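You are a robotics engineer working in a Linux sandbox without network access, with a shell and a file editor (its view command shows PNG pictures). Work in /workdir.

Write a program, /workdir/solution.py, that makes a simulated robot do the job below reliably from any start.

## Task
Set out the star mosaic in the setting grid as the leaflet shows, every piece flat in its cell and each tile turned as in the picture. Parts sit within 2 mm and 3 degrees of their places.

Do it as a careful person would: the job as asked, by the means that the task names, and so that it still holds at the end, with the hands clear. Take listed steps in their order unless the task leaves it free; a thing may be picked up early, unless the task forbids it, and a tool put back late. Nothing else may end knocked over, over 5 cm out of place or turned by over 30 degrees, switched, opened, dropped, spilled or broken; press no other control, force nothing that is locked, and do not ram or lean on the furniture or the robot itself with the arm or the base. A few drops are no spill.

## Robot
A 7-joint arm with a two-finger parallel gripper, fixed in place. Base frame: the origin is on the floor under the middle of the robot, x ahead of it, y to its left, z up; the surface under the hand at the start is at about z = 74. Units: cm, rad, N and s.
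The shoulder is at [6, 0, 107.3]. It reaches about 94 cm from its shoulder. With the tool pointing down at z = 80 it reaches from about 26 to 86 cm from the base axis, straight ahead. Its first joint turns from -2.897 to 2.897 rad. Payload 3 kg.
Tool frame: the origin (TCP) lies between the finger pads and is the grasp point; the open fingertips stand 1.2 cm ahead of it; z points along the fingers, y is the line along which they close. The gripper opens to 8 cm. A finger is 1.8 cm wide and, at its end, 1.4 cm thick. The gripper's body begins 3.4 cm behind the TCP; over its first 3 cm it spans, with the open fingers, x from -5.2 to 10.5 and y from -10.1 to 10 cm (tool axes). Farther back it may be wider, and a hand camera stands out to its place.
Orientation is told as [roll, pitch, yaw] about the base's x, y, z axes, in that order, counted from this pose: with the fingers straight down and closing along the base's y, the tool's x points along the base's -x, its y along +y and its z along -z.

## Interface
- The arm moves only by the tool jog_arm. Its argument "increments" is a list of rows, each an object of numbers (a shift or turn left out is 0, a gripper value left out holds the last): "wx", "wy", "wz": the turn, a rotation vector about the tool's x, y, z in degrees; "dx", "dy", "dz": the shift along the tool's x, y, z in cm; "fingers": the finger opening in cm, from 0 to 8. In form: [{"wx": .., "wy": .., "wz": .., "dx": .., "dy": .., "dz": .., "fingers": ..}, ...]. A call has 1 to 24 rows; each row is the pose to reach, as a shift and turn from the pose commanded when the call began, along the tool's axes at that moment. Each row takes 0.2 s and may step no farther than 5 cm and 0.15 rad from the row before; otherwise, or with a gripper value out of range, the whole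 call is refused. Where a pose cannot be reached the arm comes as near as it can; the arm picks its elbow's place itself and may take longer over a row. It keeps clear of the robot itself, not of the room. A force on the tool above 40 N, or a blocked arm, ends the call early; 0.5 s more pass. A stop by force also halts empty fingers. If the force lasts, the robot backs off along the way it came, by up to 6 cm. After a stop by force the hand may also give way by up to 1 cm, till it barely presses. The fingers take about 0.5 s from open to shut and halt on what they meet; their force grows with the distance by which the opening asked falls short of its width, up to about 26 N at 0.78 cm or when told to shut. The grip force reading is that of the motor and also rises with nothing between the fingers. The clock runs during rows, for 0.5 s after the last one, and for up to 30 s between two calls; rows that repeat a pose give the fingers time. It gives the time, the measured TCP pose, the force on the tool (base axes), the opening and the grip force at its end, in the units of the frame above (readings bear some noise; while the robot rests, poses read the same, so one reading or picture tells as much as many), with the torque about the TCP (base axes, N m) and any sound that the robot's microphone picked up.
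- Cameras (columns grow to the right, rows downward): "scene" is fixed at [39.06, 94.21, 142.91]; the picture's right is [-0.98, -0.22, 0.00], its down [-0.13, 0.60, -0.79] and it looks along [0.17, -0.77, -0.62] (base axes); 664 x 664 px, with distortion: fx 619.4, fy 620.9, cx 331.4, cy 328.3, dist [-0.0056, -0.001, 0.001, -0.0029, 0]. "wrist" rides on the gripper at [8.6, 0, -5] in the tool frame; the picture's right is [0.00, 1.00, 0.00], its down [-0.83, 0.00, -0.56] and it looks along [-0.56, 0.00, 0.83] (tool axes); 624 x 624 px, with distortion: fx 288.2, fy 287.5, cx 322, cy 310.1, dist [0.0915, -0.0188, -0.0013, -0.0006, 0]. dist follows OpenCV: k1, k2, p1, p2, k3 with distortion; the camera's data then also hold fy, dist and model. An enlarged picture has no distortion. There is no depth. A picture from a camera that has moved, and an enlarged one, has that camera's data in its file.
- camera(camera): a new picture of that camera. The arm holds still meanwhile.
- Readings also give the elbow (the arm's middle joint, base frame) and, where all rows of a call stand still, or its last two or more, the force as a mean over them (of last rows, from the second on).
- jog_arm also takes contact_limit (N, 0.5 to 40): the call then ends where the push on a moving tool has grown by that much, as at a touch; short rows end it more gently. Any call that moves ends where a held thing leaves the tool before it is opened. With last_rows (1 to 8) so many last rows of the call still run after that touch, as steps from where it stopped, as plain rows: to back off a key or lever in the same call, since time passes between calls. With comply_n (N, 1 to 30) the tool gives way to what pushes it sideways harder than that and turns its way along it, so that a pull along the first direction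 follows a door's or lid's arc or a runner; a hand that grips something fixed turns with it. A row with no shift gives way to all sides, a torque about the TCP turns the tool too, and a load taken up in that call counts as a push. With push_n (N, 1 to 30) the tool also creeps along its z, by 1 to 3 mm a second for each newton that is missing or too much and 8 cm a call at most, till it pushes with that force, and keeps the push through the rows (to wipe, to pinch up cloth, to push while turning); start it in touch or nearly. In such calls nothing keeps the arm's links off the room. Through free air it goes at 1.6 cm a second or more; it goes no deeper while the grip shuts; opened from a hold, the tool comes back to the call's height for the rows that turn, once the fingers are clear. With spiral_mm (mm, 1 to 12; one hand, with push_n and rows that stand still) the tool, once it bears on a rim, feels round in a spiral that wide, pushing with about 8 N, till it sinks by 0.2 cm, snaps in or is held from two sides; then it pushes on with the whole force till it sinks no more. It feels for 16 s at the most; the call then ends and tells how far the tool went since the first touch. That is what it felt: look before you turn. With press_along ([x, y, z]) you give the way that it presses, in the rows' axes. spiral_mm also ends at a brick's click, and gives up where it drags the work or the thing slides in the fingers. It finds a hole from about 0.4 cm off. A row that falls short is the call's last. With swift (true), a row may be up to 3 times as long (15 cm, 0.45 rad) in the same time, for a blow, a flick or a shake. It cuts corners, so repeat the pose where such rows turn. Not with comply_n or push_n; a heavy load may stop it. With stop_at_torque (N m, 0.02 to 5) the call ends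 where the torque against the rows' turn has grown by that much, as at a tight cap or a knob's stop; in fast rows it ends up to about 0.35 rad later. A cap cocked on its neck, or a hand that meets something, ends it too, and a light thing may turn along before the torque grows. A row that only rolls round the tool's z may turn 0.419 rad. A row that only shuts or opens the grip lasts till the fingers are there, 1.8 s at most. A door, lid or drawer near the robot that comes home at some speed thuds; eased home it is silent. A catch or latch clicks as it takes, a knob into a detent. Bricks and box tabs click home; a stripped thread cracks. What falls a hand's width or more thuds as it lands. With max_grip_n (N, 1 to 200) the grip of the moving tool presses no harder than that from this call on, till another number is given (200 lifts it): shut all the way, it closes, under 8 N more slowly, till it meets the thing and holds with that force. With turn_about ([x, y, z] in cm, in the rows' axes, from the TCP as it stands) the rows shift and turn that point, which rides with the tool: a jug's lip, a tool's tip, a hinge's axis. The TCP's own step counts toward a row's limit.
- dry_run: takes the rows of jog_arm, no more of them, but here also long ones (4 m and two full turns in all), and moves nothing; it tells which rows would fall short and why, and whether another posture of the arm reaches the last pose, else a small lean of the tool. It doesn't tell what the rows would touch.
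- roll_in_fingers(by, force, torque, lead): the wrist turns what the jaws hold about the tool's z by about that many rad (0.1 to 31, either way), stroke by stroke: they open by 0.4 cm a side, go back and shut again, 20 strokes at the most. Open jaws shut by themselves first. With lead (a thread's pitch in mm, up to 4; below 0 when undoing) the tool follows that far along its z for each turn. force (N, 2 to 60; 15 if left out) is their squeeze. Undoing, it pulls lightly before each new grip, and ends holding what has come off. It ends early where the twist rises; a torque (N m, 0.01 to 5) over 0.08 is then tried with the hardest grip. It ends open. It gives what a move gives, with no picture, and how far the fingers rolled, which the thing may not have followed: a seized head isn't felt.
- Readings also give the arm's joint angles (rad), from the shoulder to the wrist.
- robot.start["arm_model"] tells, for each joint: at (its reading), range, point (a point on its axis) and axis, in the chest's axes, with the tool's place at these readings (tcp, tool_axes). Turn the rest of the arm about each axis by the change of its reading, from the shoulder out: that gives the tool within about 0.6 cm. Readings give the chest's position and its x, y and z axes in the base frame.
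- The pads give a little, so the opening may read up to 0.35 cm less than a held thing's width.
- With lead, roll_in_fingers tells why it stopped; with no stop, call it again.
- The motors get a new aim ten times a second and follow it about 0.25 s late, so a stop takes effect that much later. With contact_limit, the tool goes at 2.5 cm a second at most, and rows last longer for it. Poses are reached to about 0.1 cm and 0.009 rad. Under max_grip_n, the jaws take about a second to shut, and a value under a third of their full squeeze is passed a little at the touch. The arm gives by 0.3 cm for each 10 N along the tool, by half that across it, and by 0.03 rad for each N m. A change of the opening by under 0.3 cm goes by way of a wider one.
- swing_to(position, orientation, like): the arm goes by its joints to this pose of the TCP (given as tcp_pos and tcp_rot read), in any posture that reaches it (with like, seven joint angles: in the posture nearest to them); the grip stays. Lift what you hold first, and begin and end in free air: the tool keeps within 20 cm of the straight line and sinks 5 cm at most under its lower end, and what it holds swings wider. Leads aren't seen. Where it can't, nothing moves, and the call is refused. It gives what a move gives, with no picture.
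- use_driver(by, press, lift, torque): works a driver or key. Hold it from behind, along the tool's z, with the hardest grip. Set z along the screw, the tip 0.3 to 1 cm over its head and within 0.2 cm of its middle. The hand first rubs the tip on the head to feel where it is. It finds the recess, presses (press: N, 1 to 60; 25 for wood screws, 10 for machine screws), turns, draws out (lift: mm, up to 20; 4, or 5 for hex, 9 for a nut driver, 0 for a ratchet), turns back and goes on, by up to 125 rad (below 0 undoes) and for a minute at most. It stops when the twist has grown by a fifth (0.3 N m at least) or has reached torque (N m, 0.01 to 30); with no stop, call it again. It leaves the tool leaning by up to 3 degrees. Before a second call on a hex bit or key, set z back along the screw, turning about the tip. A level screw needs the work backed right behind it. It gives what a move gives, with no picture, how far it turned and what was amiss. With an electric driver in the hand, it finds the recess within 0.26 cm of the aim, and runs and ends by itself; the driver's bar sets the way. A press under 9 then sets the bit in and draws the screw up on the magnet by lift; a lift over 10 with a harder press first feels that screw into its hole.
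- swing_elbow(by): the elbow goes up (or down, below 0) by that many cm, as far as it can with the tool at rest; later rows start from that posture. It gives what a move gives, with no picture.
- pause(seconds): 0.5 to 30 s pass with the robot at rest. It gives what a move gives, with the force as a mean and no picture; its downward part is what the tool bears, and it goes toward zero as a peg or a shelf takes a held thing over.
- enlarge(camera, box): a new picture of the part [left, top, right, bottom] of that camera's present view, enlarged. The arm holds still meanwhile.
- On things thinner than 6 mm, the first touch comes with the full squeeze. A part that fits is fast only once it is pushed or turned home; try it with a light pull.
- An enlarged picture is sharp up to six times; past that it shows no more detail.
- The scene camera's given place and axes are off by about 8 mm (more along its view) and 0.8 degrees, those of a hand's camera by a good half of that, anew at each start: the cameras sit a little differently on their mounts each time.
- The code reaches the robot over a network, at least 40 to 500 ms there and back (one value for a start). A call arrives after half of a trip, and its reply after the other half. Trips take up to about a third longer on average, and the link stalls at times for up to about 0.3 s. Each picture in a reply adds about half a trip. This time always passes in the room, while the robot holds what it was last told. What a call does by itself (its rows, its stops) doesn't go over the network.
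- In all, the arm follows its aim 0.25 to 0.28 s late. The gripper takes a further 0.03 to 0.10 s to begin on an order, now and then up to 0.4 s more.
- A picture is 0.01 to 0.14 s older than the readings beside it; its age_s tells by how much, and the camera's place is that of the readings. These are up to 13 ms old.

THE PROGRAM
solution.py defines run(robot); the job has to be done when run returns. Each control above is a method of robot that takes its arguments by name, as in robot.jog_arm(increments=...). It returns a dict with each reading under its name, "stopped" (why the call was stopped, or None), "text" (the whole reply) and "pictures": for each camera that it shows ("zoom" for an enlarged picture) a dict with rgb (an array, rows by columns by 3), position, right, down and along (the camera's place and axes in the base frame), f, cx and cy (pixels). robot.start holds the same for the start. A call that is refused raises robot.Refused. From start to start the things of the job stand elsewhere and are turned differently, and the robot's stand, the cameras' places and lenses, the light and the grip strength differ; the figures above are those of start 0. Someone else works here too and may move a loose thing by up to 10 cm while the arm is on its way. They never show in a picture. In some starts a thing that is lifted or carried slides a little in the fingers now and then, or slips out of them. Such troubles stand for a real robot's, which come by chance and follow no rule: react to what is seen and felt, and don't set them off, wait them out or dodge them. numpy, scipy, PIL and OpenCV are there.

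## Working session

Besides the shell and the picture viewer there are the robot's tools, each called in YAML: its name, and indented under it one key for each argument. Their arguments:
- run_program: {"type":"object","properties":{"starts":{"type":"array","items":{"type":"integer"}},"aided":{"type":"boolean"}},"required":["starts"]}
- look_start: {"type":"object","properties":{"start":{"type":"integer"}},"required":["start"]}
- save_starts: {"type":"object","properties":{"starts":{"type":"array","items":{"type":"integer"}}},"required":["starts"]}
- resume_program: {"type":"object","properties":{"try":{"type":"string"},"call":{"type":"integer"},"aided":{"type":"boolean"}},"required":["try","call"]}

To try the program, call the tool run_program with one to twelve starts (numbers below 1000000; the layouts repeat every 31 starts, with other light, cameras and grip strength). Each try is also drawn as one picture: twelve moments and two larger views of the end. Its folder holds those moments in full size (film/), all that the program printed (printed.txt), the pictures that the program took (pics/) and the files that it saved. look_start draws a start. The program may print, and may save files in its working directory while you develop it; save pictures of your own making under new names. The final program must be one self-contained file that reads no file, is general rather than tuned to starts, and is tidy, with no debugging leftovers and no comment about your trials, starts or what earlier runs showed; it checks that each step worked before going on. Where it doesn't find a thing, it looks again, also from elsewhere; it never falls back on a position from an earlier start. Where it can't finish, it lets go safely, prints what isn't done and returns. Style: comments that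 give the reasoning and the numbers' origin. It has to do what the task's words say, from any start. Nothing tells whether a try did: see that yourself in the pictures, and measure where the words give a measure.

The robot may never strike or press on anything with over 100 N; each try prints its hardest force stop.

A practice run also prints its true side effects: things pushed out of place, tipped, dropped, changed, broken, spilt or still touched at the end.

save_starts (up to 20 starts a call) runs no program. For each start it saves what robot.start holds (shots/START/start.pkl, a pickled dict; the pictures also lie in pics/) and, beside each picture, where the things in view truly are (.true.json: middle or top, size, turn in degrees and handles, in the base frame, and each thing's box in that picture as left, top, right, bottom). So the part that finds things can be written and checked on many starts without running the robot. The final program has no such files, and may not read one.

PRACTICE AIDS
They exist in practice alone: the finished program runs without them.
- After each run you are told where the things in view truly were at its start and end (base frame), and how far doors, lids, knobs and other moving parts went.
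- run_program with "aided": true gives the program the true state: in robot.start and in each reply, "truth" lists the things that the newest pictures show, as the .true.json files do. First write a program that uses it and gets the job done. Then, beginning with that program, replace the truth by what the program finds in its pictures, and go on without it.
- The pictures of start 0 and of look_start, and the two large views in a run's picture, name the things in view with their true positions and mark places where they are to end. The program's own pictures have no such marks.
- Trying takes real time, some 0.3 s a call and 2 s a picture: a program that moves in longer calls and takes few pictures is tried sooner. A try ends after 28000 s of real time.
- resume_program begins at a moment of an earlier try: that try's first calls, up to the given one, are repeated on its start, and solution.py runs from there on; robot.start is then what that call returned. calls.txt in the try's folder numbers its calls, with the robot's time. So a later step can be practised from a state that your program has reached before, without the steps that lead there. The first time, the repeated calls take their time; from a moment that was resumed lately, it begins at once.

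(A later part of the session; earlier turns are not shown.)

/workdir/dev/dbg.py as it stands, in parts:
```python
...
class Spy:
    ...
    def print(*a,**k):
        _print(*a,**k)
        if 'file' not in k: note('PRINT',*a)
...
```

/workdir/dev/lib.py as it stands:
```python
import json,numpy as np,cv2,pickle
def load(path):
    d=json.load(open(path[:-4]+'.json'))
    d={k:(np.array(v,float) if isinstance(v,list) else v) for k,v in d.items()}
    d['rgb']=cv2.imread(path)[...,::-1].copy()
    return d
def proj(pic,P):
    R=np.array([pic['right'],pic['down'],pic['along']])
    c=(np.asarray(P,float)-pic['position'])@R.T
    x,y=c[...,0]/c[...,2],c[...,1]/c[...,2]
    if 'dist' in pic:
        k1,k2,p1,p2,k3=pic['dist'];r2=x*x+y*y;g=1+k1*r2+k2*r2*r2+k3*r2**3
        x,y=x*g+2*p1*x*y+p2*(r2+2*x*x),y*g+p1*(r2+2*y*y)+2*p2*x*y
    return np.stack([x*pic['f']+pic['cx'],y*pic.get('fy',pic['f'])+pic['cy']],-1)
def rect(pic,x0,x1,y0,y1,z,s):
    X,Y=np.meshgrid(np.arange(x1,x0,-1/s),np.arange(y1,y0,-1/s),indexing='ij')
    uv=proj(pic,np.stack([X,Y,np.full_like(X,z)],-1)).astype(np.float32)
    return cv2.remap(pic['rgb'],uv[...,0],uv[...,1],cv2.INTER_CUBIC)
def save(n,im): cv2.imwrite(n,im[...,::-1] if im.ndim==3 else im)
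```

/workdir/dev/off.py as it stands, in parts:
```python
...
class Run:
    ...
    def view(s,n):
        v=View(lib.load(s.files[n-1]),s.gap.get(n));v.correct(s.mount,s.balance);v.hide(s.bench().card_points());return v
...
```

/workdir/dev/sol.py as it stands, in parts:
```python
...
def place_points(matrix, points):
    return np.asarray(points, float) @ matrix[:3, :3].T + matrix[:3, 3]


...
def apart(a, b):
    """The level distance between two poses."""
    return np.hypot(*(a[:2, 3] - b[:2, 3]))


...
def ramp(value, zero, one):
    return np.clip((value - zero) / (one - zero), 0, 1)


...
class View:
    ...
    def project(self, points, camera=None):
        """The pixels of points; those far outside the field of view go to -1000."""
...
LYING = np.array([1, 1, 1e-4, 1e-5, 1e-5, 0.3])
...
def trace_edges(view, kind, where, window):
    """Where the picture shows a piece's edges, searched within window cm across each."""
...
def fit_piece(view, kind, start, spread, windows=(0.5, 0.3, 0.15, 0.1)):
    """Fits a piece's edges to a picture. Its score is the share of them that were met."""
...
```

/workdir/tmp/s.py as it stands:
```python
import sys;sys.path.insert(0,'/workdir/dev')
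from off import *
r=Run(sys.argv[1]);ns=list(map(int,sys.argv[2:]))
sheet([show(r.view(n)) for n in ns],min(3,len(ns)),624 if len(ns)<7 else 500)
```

```bash
cd /workdir; sed -n '/step 6, strip 1/,$p' runs/012_start32/trace.txt | head -60 | cut -c1-220; echo ------; sed -n '/step 6, strip 1/,$p' runs/012_start34/trace.txt | head -50| cut -c1-220; echo -----; grep -h -E "slide|carry|cannot|UNW|SURV" runs/012_*/trace.txt | cut -c1-200 | head -40
```

```text
 715.6 p065 ===== step 6, strip 1
 718.5 p066 scan 4 st0.83@80,-33,75.1 st0.69@75,-24,75.1
 718.5 p066 plan set strip 0.69 [74.93 -24.46 75.06] yaw 2.4 tilt -0.0,0.0 | grasp [73.93 -24.50 75.66] yaw 2.4 tilt -0.0,0.0 gap 3.0 
 727.2 p066 picked gap 1.7 held [0.95 0.00 -0.57] yaw -0.0 tilt -0.0,-0.0
 732.4 p067 held [0.94 0.04 -0.56] yaw 0.4 tilt 2.7,-0.1 fits 0.81 0.81 19
 737.0 p067   down True [-0.11 0.06 0.60] yaw 0.2 tilt -0.1,-0.2 lag [-0.06 -0.1  -0.  ]
 740.8 p068 inspect 0.68 [-0.31 -0.04 0.10] yaw -0.5 tilt 2.1,-1.4
 745.0 p068 proud 0.195
 751.0 p069 inspect 0.65 [-0.56 -0.09 0.17] yaw -0.4 tilt 2.5,7.9
 755.6 p069 proud 0.215
 761.9 p070 inspect 0.66 [0.02 -0.05 0.00] yaw -0.3 tilt 0.0,-0.0
 766.8 p070 proud 0.205
 772.1 p071 inspect 0.67 [0.03 -0.06 -0.00] yaw -0.2 tilt 0.0,0.0
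 776.8 p071 proud 0.205
 780.1 p071 PRINT step 6, strip 1: the piece does not settle into its cell
 780.1 p071 RECOVER
 786.1 p072 scan 4 st0.60@79,7,76.1
 795.2 p073 scan 4 
 800.5 p074 scan 4 
 805.5 p075 scan 4 
 810.8 p076 scan 4 
 815.8 p077 scan 4 
 821.0 p078 scan 4 
 826.1 p079 scan 4 
 831.1 p080 scan 4 
 836.3 p081 scan 4 
 841.5 p082 scan 4 
 841.5 p082 PRINT step 6, strip 1: no piece stays where it was seen
 841.5 p082 RECOVER
 848.8 p083 scan 4 
 857.0 p084 scan 4 
 862.0 p085 scan 4 
 866.8 p086 scan 4 
 871.6 p087 scan 4 
 876.6 p088 scan 4 
 881.7 p089 scan 4 
 886.9 p090 scan 4 
 891.8 p091 scan 4 
 896.9 p092 scan 4 
 902.1 p093 scan 4 
 902.1 p093 PRINT step 6, strip 1: no piece stays where it was seen
 902.1 p093 RECOVER
 909.5 p094 scan 4 
 918.2 p095 scan 4 
 923.3 p096 scan 4 
 928.1 p097 scan 4 
 933.3 p098 scan 4 
 938.1 p099 scan 4 
 943.4 p100 scan 4 
 948.4 p101 scan 4 
 953.6 p102 scan 4 
 958.5 p103 scan 4 
 963.2 p104 scan 4 
 963.2 p104 PRINT step 6, strip 1: no piece stays where it was seen
 963.2 p104 RECOVER
 970.6 p105 scan 4 
 979.2 p106 scan 4 
 984.4 p107 scan 4 
 989.0 p108 scan 4 
 994.0 p109 scan 4 
------
 714.8 p064 ===== step 6, strip 1
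 719.7 p065 scan 5 st0.82@70,44,75.0
 719.7 p065 plan set strip 0.82 [69.94 44.12 75.04] yaw 2.4 tilt -0.0,0.0 | grasp [68.94 44.08 75.64] yaw 2.4 tilt -0.0,0.0 gap 3.0 
 728.1 p065 picked gap 1.72 held [1.07 0.00 -0.57] yaw -0.0 tilt 0.0,-0.0
 733.4 p066 held [1.07 0.01 -0.57] yaw 0.0 tilt -0.0,0.0 fits 0.70 0.70 1
 737.4 p066   down True [0.03 -0.05 0.63] yaw -0.0 tilt 0.0,0.1 lag [-0.05 -0.03 -0.  ]
 741.0 p067 inspect 0.85 [-0.10 -0.13 0.17] yaw -0.1 tilt 0.2,-1.2
 746.8 p067 proud -0.015
 748.4 p067 ===== step 6, strip 2
 748.4 p067 PRINT Not done (no strip can be gripped): step 6, strip 2; step 6, strip 3; step 6, strip 4
-----
 167.8 p019 plan carry sun 0.99 [79.96 28.19 75.06] yaw -94.5 tilt 0.0,0.0 | grasp [79.49 28.23 75.66] yaw -4.5 tilt 0.0,-0.0 gap 6.0 | goal [53.61 37.14 75.06] yaw -94.5 tilt -0.0,0.0
 230.9 p023 plan carry point 0.99 [82.46 -10.78 75.06] yaw -2.6 tilt 0.0,0.0 | grasp [82.46 -10.78 75.66] yaw -2.6 tilt 0.0,0.0 gap 6.0 | goal [65.37 -8.88 75.06] yaw -2.6 tilt -0.0,0.0
 260.2 p024 plan slide sun 0.98 [90.36 -16.67 75.06] yaw -112.4 tilt 0.0,-0.0 | grasp [89.54 -15.44 76.75] yaw -11.2 tilt 26.2,8.1 gap 0.5 | goal [81.12 -12.86 75.06] yaw -112.4 tilt 0.0,-0.0
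 669.5 p062 plan slide diamond 1.00 [84.69 38.32 75.06] yaw 77.3 tilt 0.0,-0.0 | grasp [84.04 38.56 77.07] yaw -19.9 tilt 22.5,23.2 gap 0.5 | goal [74.19 35.04 75.06] yaw 77.3 tilt 0.0,-0.0
 168.8 p019 plan carry sun 0.98 [81.05 28.49 75.04] yaw -94.3 tilt 0.0,0.0 | grasp [79.66 28.60 75.64] yaw -4.3 tilt 0.0,-0.0 gap 6.0 | goal [57.54 28.79 75.04] yaw -94.3 tilt -0.0,0.0
 231.3 p023 plan carry point 1.00 [80.40 -10.18 75.04] yaw 9.9 tilt 0.0,-0.0 | grasp [80.40 -10.18 75.64] yaw 9.9 tilt 0.0,-0.0 gap 6.0 | goal [64.86 -9.97 75.04] yaw 9.9 tilt 0.0,0.0
 260.4 p024 plan slide sun 1.00 [86.88 -19.78 75.04] yaw -72.3 tilt -0.0,-0.0 | grasp [86.36 -20.85 76.62] yaw 9.2 tilt 15.6,-6.6 gap 0.5 | goal [80.66 -16.57 75.04] yaw -72.3 tilt -0.0,-0.0
 662.2 p060 cannot pass [84.58 35.62 76.56] yaw -151.7 tilt -32.3,1.9 [74.28 31.77 76.56] yaw -151.7 tilt -32.3,1.9
 662.2 p060 cannot pass [84.55 35.35 76.58] yaw -151.7 tilt -36.8,2.2 [74.24 31.50 76.58] yaw -151.7 tilt -36.8,2.2
 668.8 p061 cannot pass [84.57 35.57 76.56] yaw -151.7 tilt -32.3,1.9 [74.25 31.75 76.56] yaw -151.7 tilt -32.3,1.9
 668.8 p061 plan slide diamond 0.99 [85.27 36.88 75.04] yaw 65.3 tilt 0.0,-0.0 | grasp [84.28 36.42 76.52] yaw 25.0 tilt 27.5,0.0 gap 0.5 | goal [74.95 33.06 75.04] yaw 65.3 tilt 0.0,-0.0
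 174.9 p018 plan carry diamond 0.98 [73.75 32.48 75.03] yaw 2.2 tilt 0.0,0.0 | grasp [73.75 32.48 75.63] yaw 2.2 tilt 0.0,0.0 gap 6.0 | goal [49.75 25.94 75.03] yaw 2.2 tilt 0.0,0.0
 210.3 p019 plan slide sun 0.99 [81.10 30.28 75.03] yaw -64.9 tilt -0.0,0.0 | grasp [80.57 31.09 76.48] yaw -1.0 tilt 10.5,4.4 gap 0.5 | goal [76.12 30.70 75.03] yaw -64.9 tilt -0.0,0.0
 266.7 p023 plan carry point 0.99 [80.81 -11.70 75.03] yaw -1.4 tilt -0.0,-0.0 | grasp [80.81 -11.70 75.63] yaw 88.6 tilt -0.0,0.0 gap 6.0 | goal [64.50 -9.98 75.03] yaw -1.4 tilt -0.0,0.0
 337.1 p031 plan slide sun 0.98 [92.53 -14.06 75.03] yaw -116.3 tilt -0.0,-0.0 | grasp [91.97 -14.48 77.04] yaw 36.6 tilt 22.5,-23.2 gap 0.5 | goal [81.75 -11.91 75.03] yaw -116.3 tilt -0.0,-0.0
 824.0 p072 plan slide diamond 1.00 [82.98 39.70 75.03] yaw 60.7 tilt 0.0,0.0 | grasp [82.58 39.55 76.87] yaw 119.0 tilt -0.8,-27.5 gap 0.5 | goal [73.35 37.00 75.03] yaw 60.7 tilt 0.0,0.0
1000.5 p085 plan slide strip 0.99 [80.51 -32.42 75.03] yaw 3.8 tilt 0.0,-0.0 | grasp [79.10 -33.19 76.53] yaw -115.2 tilt -0.3,11.4 gap 0.5 | goal [75.52 -32.75 75.03] yaw 3.8 tilt 0.0,-0.0
```

View /workdir/runs/012_start45/film.png

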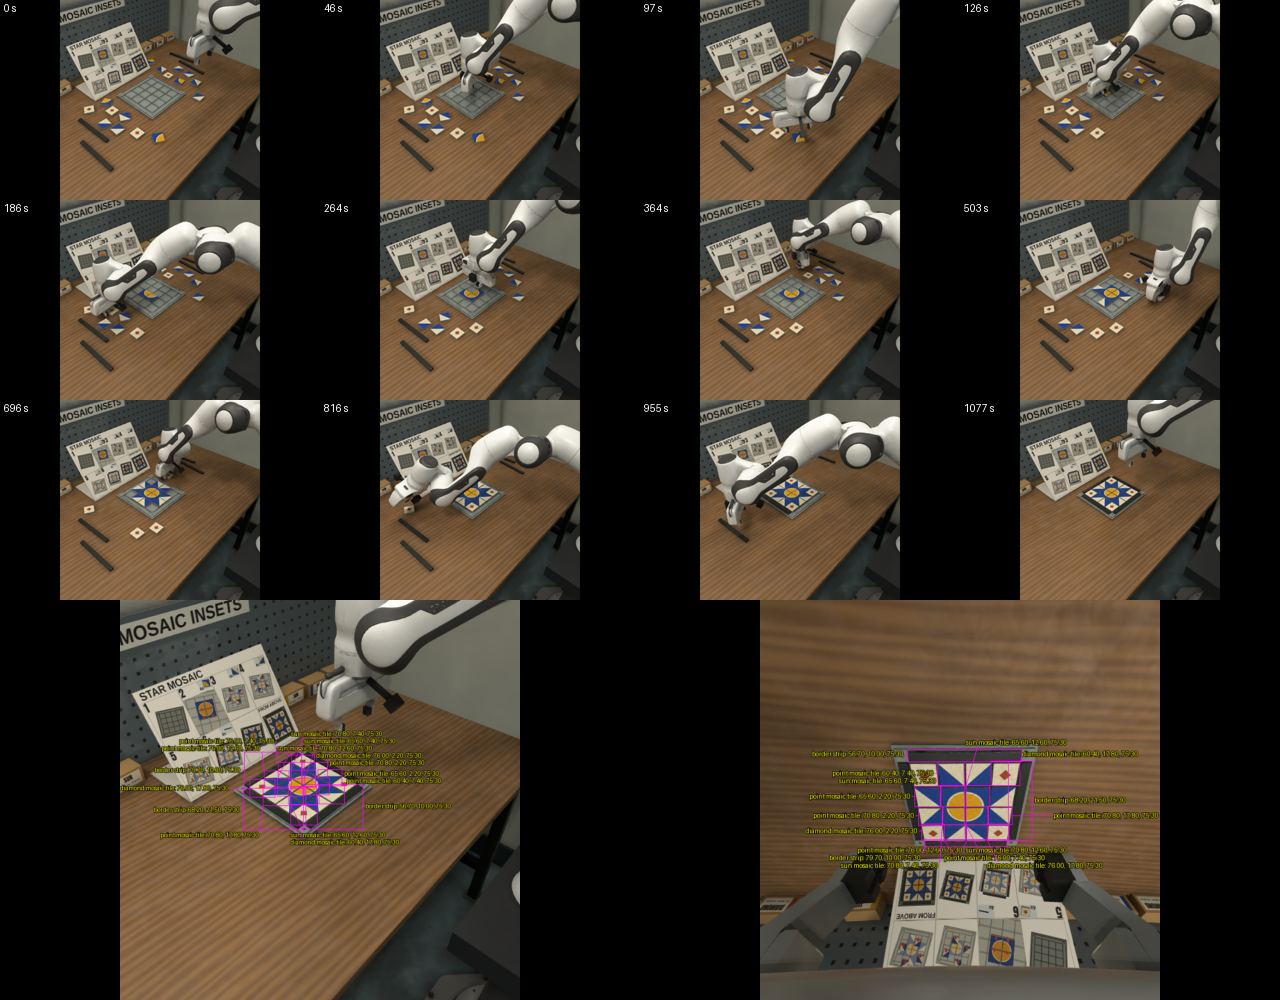

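```bash
cd /workdir; grep -n "strip\|st0\|st1" runs/012_start32/trace.txt | head -12 | cut -c1-200; echo; grep -n "strip\|st0\|st1" runs/012_start34/trace.txt | head -20 | cut -c1-200; python tmp/s.py 012_start32 66 67 68 72 73 70
```

```text
4:  87.0 p012 scan 16 di1.00@85,38,75.1 di1.00@72,29,75.1 di1.00@56,28,75.1 st1.00@65,52,75.1 st1.00@75,45,75.1 su0.99@80,28,75.1 po0.99@63,31,75.1 po0.99@62,39,75.1 su0.98@49,39,75.1 po0.97@72,39,75.
5:  87.0 p012 scan 20 di1.00@73,-8,75.1 su1.00@66,-9,75.1 st1.00@80,-33,75.1 po0.99@66,-19,75.1 po0.98@82,-11,75.1 st0.98@72,-25,75.1 po0.98@50,-18,75.1 po0.97@77,-19,75.1 po0.96@45,-0,75.1
9:  87.0 p012     strip 1.00 [79.82 -32.63 75.06] yaw 14.8 tilt -0.0,0.0
12:  87.0 p012     strip 0.98 [71.63 -24.59 75.06] yaw 2.4 tilt -0.0,-0.0
19:  87.0 p012     strip 1.00 [64.53 51.98 75.06] yaw 168.7 tilt -0.0,0.0
20:  87.0 p012     strip 1.00 [75.30 45.31 75.06] yaw 4.5 tilt -0.0,0.0
85: 382.9 p035 scan 14 po0.99@62,39,75.1 po0.96@72,39,75.1 st0.57@73,45,75.1
93: 415.0 p038 scan 13 po1.00@66,-19,75.1 po0.99@65,-9,75.1 po0.95@77,-19,75.1 st0.82@72,-25,75.1
101: 446.8 p041 scan 12 po0.97@77,-19,75.1 di0.67@73,-8,75.1 st0.51@76,-24,75.1
117: 509.7 p047 scan 10 st0.99@75,45,75.1 po0.92@72,39,75.1
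159: 686.5 p063 scan 5 di1.00@74,35,75.1 st0.88@76,45,75.1
166: 715.6 p065 ===== step 6, strip 1

4:  90.6 p012 scan 17 di1.00@73,30,75.0 di1.00@85,37,75.0 su1.00@52,40,75.0 di1.00@47,17,75.0 po1.00@66,29,75.0 po0.99@63,37,75.0 st0.97@70,44,75.0 po0.97@72,39,75.0 su0.97@81,29,75.0 st0.83@59,53,75.
5:  90.6 p012 scan 20 su1.00@66,-12,75.0 di1.00@73,-10,75.0 st0.99@62,-35,75.0 po0.99@65,-19,75.0 po0.98@57,-13,75.0 po0.98@80,-10,75.0 po0.98@49,-15,75.0 st0.97@68,-24,75.0 po0.95@75,-18,75.0 su0.92@
9:  90.6 p012     strip 0.99 [61.84 -35.31 75.04] yaw 162.5 tilt 0.0,0.0
14:  90.6 p012     strip 0.97 [67.97 -24.50 75.04] yaw 0.3 tilt -0.0,0.0
23:  90.6 p012     strip 0.97 [69.86 44.20 75.04] yaw 2.5 tilt -0.0,0.0
26:  90.6 p012     strip 0.83 [58.80 52.65 75.04] yaw 6.4 tilt -0.0,0.0
100: 446.8 p040 scan 12 po0.99@65,-19,75.0 po0.98@65,-10,75.0 st0.98@68,-25,75.0
140: 605.7 p055 scan 8 di0.99@73,30,75.0 st0.64@72,24,75.6
168: 714.8 p064 ===== step 6, strip 1
169: 719.7 p065 scan 5 st0.82@70,44,75.0
170: 719.7 p065 plan set strip 0.82 [69.94 44.12 75.04] yaw 2.4 tilt -0.0,0.0 | grasp [68.94 44.08 75.64] yaw 2.4 tilt -0.0,0.0 gap 3.0 
176: 748.4 p067 ===== step 6, strip 2
177: 748.4 p067 PRINT Not done (no strip can be gripped): step 6, strip 2; step 6, strip 3; step 6, strip 4
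```

View /workdir/tmp/a.png

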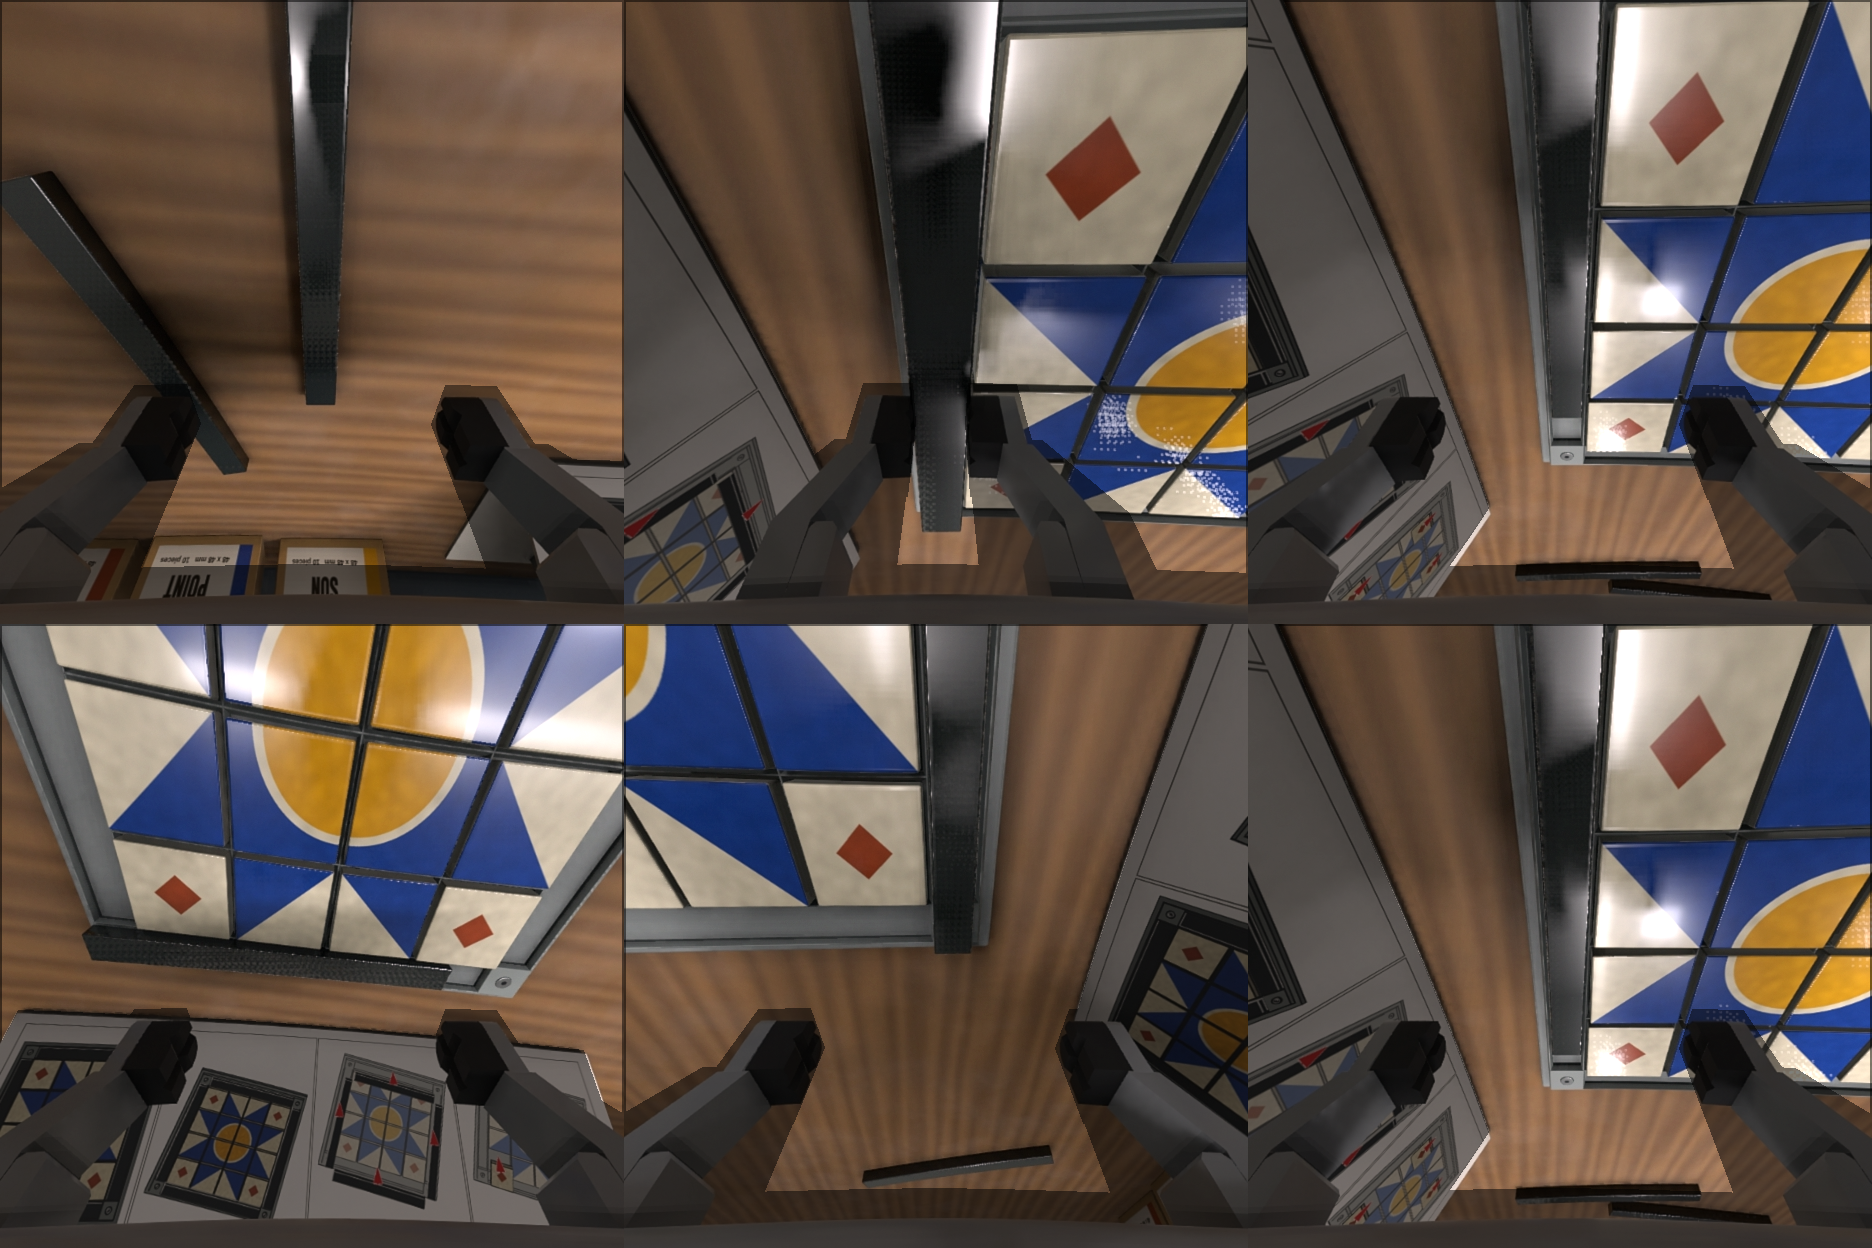

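```bash
cd /workdir; cat > tmp/h1.py <<'EOF'
import sys;sys.path.insert(0,'/workdir/dev')
from off import *
def stats(v,P):
    t=trace_edges(v,'strip',P,0.1)
    e=np.sum((v.project(place_points(P,t.points))-t.pixels)*t.normals,1)/np.maximum(.035*t.scale,.7)
    o=[]
    for n in range(4):
        m=t.line==n
        o.append('%2d s%.2f m%.2f'%(m.sum(),np.median(t.strength[m]),np.mean(ramp(t.strength[m],.05,.1)*ramp(abs(e[m]),2,1))) if m.any() else ' '*14)
    return ' | '.join(o)
for name in sys.argv[1:]:
    r=Run(name)
    for e in r.log:
        if e[0]=='scan' and e[1]>12 and e[1]<80:
            for k,P,s in e[3]:
                if k=='strip':
                    v=r.view(e[1]);tr=[p for n in r.truth for p in r.truth[n] if p.kind=='strip' and abs(n-e[1])<40]
                    err=min([apart(p.pose,P) for p in tr],default=-1)
                    print(name,'scan',e[1],'%.2f err %.2f'%(s,err),stats(v,P))
        if e[0]=='grip' and e[2]=='strip':
            v=r.view(e[1]);f=fit_piece(v,'strip',v.tool@e[3],LYING,(.3,.15,.1));print(name,'grip',e[1],'%.2f err %.2f'%(f.score,apart(f.pose,v.tool@e[3])),stats(v,f.pose))
        if e[0]=='inspect' and e[2]=='strip':
            v=r.view(e[1]);f=fit_piece(v,'strip',e[3],LYING,(.3,.15,.1));print(name,'insp',e[1],'%.2f err %.2f'%(f.score,apart(f.pose,e[3])),stats(v,f.pose))
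EOF
python tmp/h1.py 012_start32 012_start34 012_start45 010_start2; python tmp/s.py 012_start34 55 65 67
```

```text
012_start32 scan 35 0.57 err 2.80 36 s0.87 m0.86 |  8 s0.09 m0.53 | 36 s0.48 m0.86 |  8 s0.02 m0.00
012_start32 scan 38 0.82 err 0.07 36 s0.58 m1.00 |  8 s0.47 m1.00 | 36 s0.67 m0.93 |  8 s0.97 m0.33
012_start32 scan 41 0.51 err 4.62 36 s0.43 m0.77 |                | 36 s0.30 m0.75 |  8 s0.00 m0.00
012_start32 scan 47 0.99 err 0.13 28 s0.56 m1.00 |  8 s0.54 m0.97 | 36 s0.90 m1.00 |  8 s0.75 m0.98
012_start32 scan 63 0.88 err 0.49 28 s0.71 m0.96 |  1 s0.08 m0.58 | 32 s0.53 m1.00 |               
012_start32 scan 66 0.83 err 11.52 36 s0.73 m1.00 |  8 s0.50 m0.88 | 24 s0.34 m1.00 |  8 s1.01 m0.46
012_start32 scan 66 0.69 err 3.23 35 s0.45 m0.66 |                | 35 s0.37 m0.56 |  8 s0.09 m0.84
012_start32 grip 67 0.48 err 0.02 27 s0.87 m0.62 |                | 30 s0.61 m0.81 |  8 s0.02 m0.00
012_start32 insp 68 0.55 err 0.08 36 s0.62 m0.92 |  8 s0.01 m0.00 | 36 s0.40 m0.70 |  8 s0.19 m0.56
012_start32 insp 69 0.52 err 0.10 36 s0.58 m0.92 |  8 s0.01 m0.00 | 36 s0.26 m0.61 |  8 s0.18 m0.52
012_start32 insp 70 0.66 err 0.06 36 s0.81 m0.76 |                | 36 s0.42 m0.67 |  8 s0.16 m0.55
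012_start32 insp 71 0.67 err 0.06 36 s0.63 m0.93 |                | 36 s0.30 m0.49 |  8 s0.20 m0.57
012_start32 scan 72 0.60 err 0.45 36 s0.02 m0.17 |  8 s0.66 m0.74 | 36 s0.14 m0.54 |  8 s0.69 m0.98
012_start34 scan 40 0.98 err 0.01 32 s0.46 m1.00 |  8 s0.34 m1.00 | 31 s0.25 m0.94 |               
012_start34 scan 55 0.64 err 15.98 34 s0.00 m0.00 |                | 30 s0.48 m0.92 |  8 s0.13 m1.00
012_start34 scan 65 0.82 err 0.09 36 s0.49 m0.90 |  8 s1.25 m1.00 | 36 s0.58 m0.89 |  8 s1.01 m0.48
012_start34 grip 66 0.70 err 0.03 26 s0.50 m0.84 |  8 s1.25 m1.00 | 29 s0.95 m0.95 |  8 s0.00 m0.00
012_start34 insp 67 0.72 err 0.15 36 s0.22 m0.72 |  8 s0.80 m0.27 | 36 s0.51 m0.95 |  8 s1.13 m1.00
012_start45 scan 73 0.89 err 0.08 27 s0.55 m1.00 |  8 s0.72 m0.58 | 36 s0.82 m1.00 |  8 s0.60 m1.00
012_start45 scan 76 0.98 err 12.74 36 s0.56 m1.00 |  8 s0.46 m1.00 | 36 s0.76 m0.97 |  8 s0.61 m0.93
012_start45 scan 76 0.68 err 0.16 36 s0.61 m0.78 |  8 s1.00 m0.00 | 36 s0.53 m0.93 |  8 s0.96 m1.00
012_start45 grip 77 0.93 err 0.09 26 s0.59 m0.97 |                | 23 s0.76 m0.85 |  8 s0.72 m1.00
012_start45 insp 78 0.75 err 0.13 36 s0.64 m0.88 |  8 s0.68 m1.00 | 36 s0.56 m0.74 |  8 s0.86 m0.40
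012_start45 scan 79 0.73 err 0.06 36 s0.57 m0.99 |  8 s0.82 m0.10 | 36 s0.45 m0.83 |  8 s0.75 m1.00
012_start45 grip 80 0.89 err 0.04 25 s1.04 m1.00 |                | 22 s0.72 m0.63 |  8 s0.92 m1.00
012_start45 insp 81 0.93 err 0.14 36 s0.35 m0.79 |  8 s0.91 m1.00 | 36 s0.99 m0.94 |  8 s0.95 m1.00
012_start45 grip 83 0.94 err 0.02 23 s0.58 m0.83 |  8 s1.14 m1.00 | 27 s0.71 m1.00 |               
012_start45 insp 84 0.76 err 0.07 36 s0.35 m0.87 |  8 s1.31 m1.00 | 36 s0.63 m0.67 |  8 s0.67 m0.52
012_start45 grip 87 0.94 err 0.10 21 s0.76 m0.85 |  7 s0.94 m1.00 | 25 s0.45 m0.98 |               
012_start45 insp 88 0.79 err 0.09 36 s0.35 m0.47 |  7 s0.69 m1.00 | 36 s0.25 m0.69 |  8 s0.77 m1.00
010_start2 scan 22 1.00 err 0.13 36 s0.75 m1.00 |  8 s0.79 m1.00 | 36 s0.68 m1.00 |  8 s0.53 m1.00
010_start2 scan 22 1.00 err 0.09 36 s0.66 m1.00 |  8 s1.13 m1.00 | 36 s0.49 m1.00 |  8 s1.13 m1.00
010_start2 scan 23 1.00 err 16.94 36 s0.77 m1.00 |  8 s0.93 m1.00 | 36 s0.61 m1.00 |  8 s1.00 m1.00
010_start2 scan 23 0.89 err 0.04 36 s0.34 m0.82 |  8 s0.84 m0.76 | 36 s0.42 m1.00 |  8 s1.09 m1.00
010_start2 scan 25 1.00 err 0.05 36 s0.96 m1.00 |  8 s0.74 m1.00 | 36 s0.49 m1.00 |  8 s0.82 m1.00
010_start2 scan 25 0.99 err 0.10 36 s0.52 m0.97 |  8 s0.25 m1.00 | 36 s0.48 m0.98 |  8 s1.03 m1.00
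010_start2 scan 26 1.00 err 0.11 36 s1.17 m1.00 |  8 s0.97 m1.00 | 36 s0.80 m1.00 |  8 s0.99 m1.00
010_start2 scan 26 1.00 err 0.09 36 s0.91 m1.00 |  8 s1.38 m1.00 | 36 s0.74 m1.00 |  8 s0.98 m1.00
010_start2 scan 48 0.68 err 0.10 26 s0.35 m0.87 |  8 s1.10 m0.00 | 36 s0.46 m0.98 |  8 s0.51 m0.88
010_start2 scan 68 0.83 err 0.06 36 s0.57 m0.78 |  8 s1.18 m0.68 | 36 s0.55 m0.88 |  8 s0.76 m1.00
010_start2 grip 69 0.54 err 0.09 26 s0.29 m0.40 |  8 s0.01 m0.00 | 30 s1.21 m0.93 |  8 s0.89 m1.00
010_start2 insp 70 0.90 err 0.12 36 s1.07 m0.97 |                | 36 s0.56 m0.75 |  8 s0.87 m1.00
010_start2 scan 71 0.65 err 17.12 36 s0.56 m0.95 |  8 s1.57 m0.81 | 36 s0.52 m0.82 |  8 s0.00 m0.00
010_start2 grip 72 0.99 err 0.08 26 s0.85 m0.99 |  6 s0.98 m1.00 | 26 s0.84 m0.98 |               
010_start2 insp 73 0.94 err 0.14 36 s0.29 m0.86 |  8 s0.72 m1.00 | 36 s0.95 m0.97 |               
010_start2 scan 74 0.97 err 0.02 36 s0.66 m1.00 |  8 s0.92 m1.00 | 36 s0.71 m1.00 |  8 s0.98 m0.86
010_start2 scan 74 0.69 err 0.05 36 s0.49 m0.84 |  8 s1.07 m0.00 | 36 s0.55 m0.92 |  8 s1.24 m1.00
010_start2 grip 75 1.00 err 0.01 27 s0.53 m1.00 |  8 s0.32 m1.00 | 29 s0.77 m0.98 |  8 s1.03 m1.00
010_start2 insp 76 0.88 err 0.04 36 s0.36 m0.96 |  8 s1.60 m1.00 | 36 s0.33 m0.97 |  8 s0.76 m0.58
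010_start2 scan 77 0.73 err 0.12 36 s0.51 m0.99 |  8 s0.80 m1.00 | 36 s0.57 m0.92 |  8 s0.96 m0.00
010_start2 scan 78 0.69 err 0.12 36 s0.52 m0.94 |  8 s1.18 m1.00 | 36 s0.58 m0.85 |  8 s1.04 m0.00
010_start2 grip 79 0.92 err 0.08 26 s1.04 m0.98 |  6 s0.83 m1.00 | 24 s0.42 m0.77 |               
010_start2 insp 80 0.88 err 0.11 36 s0.81 m0.87 |                | 36 s0.22 m0.77 |  8 s0.76 m1.00
```

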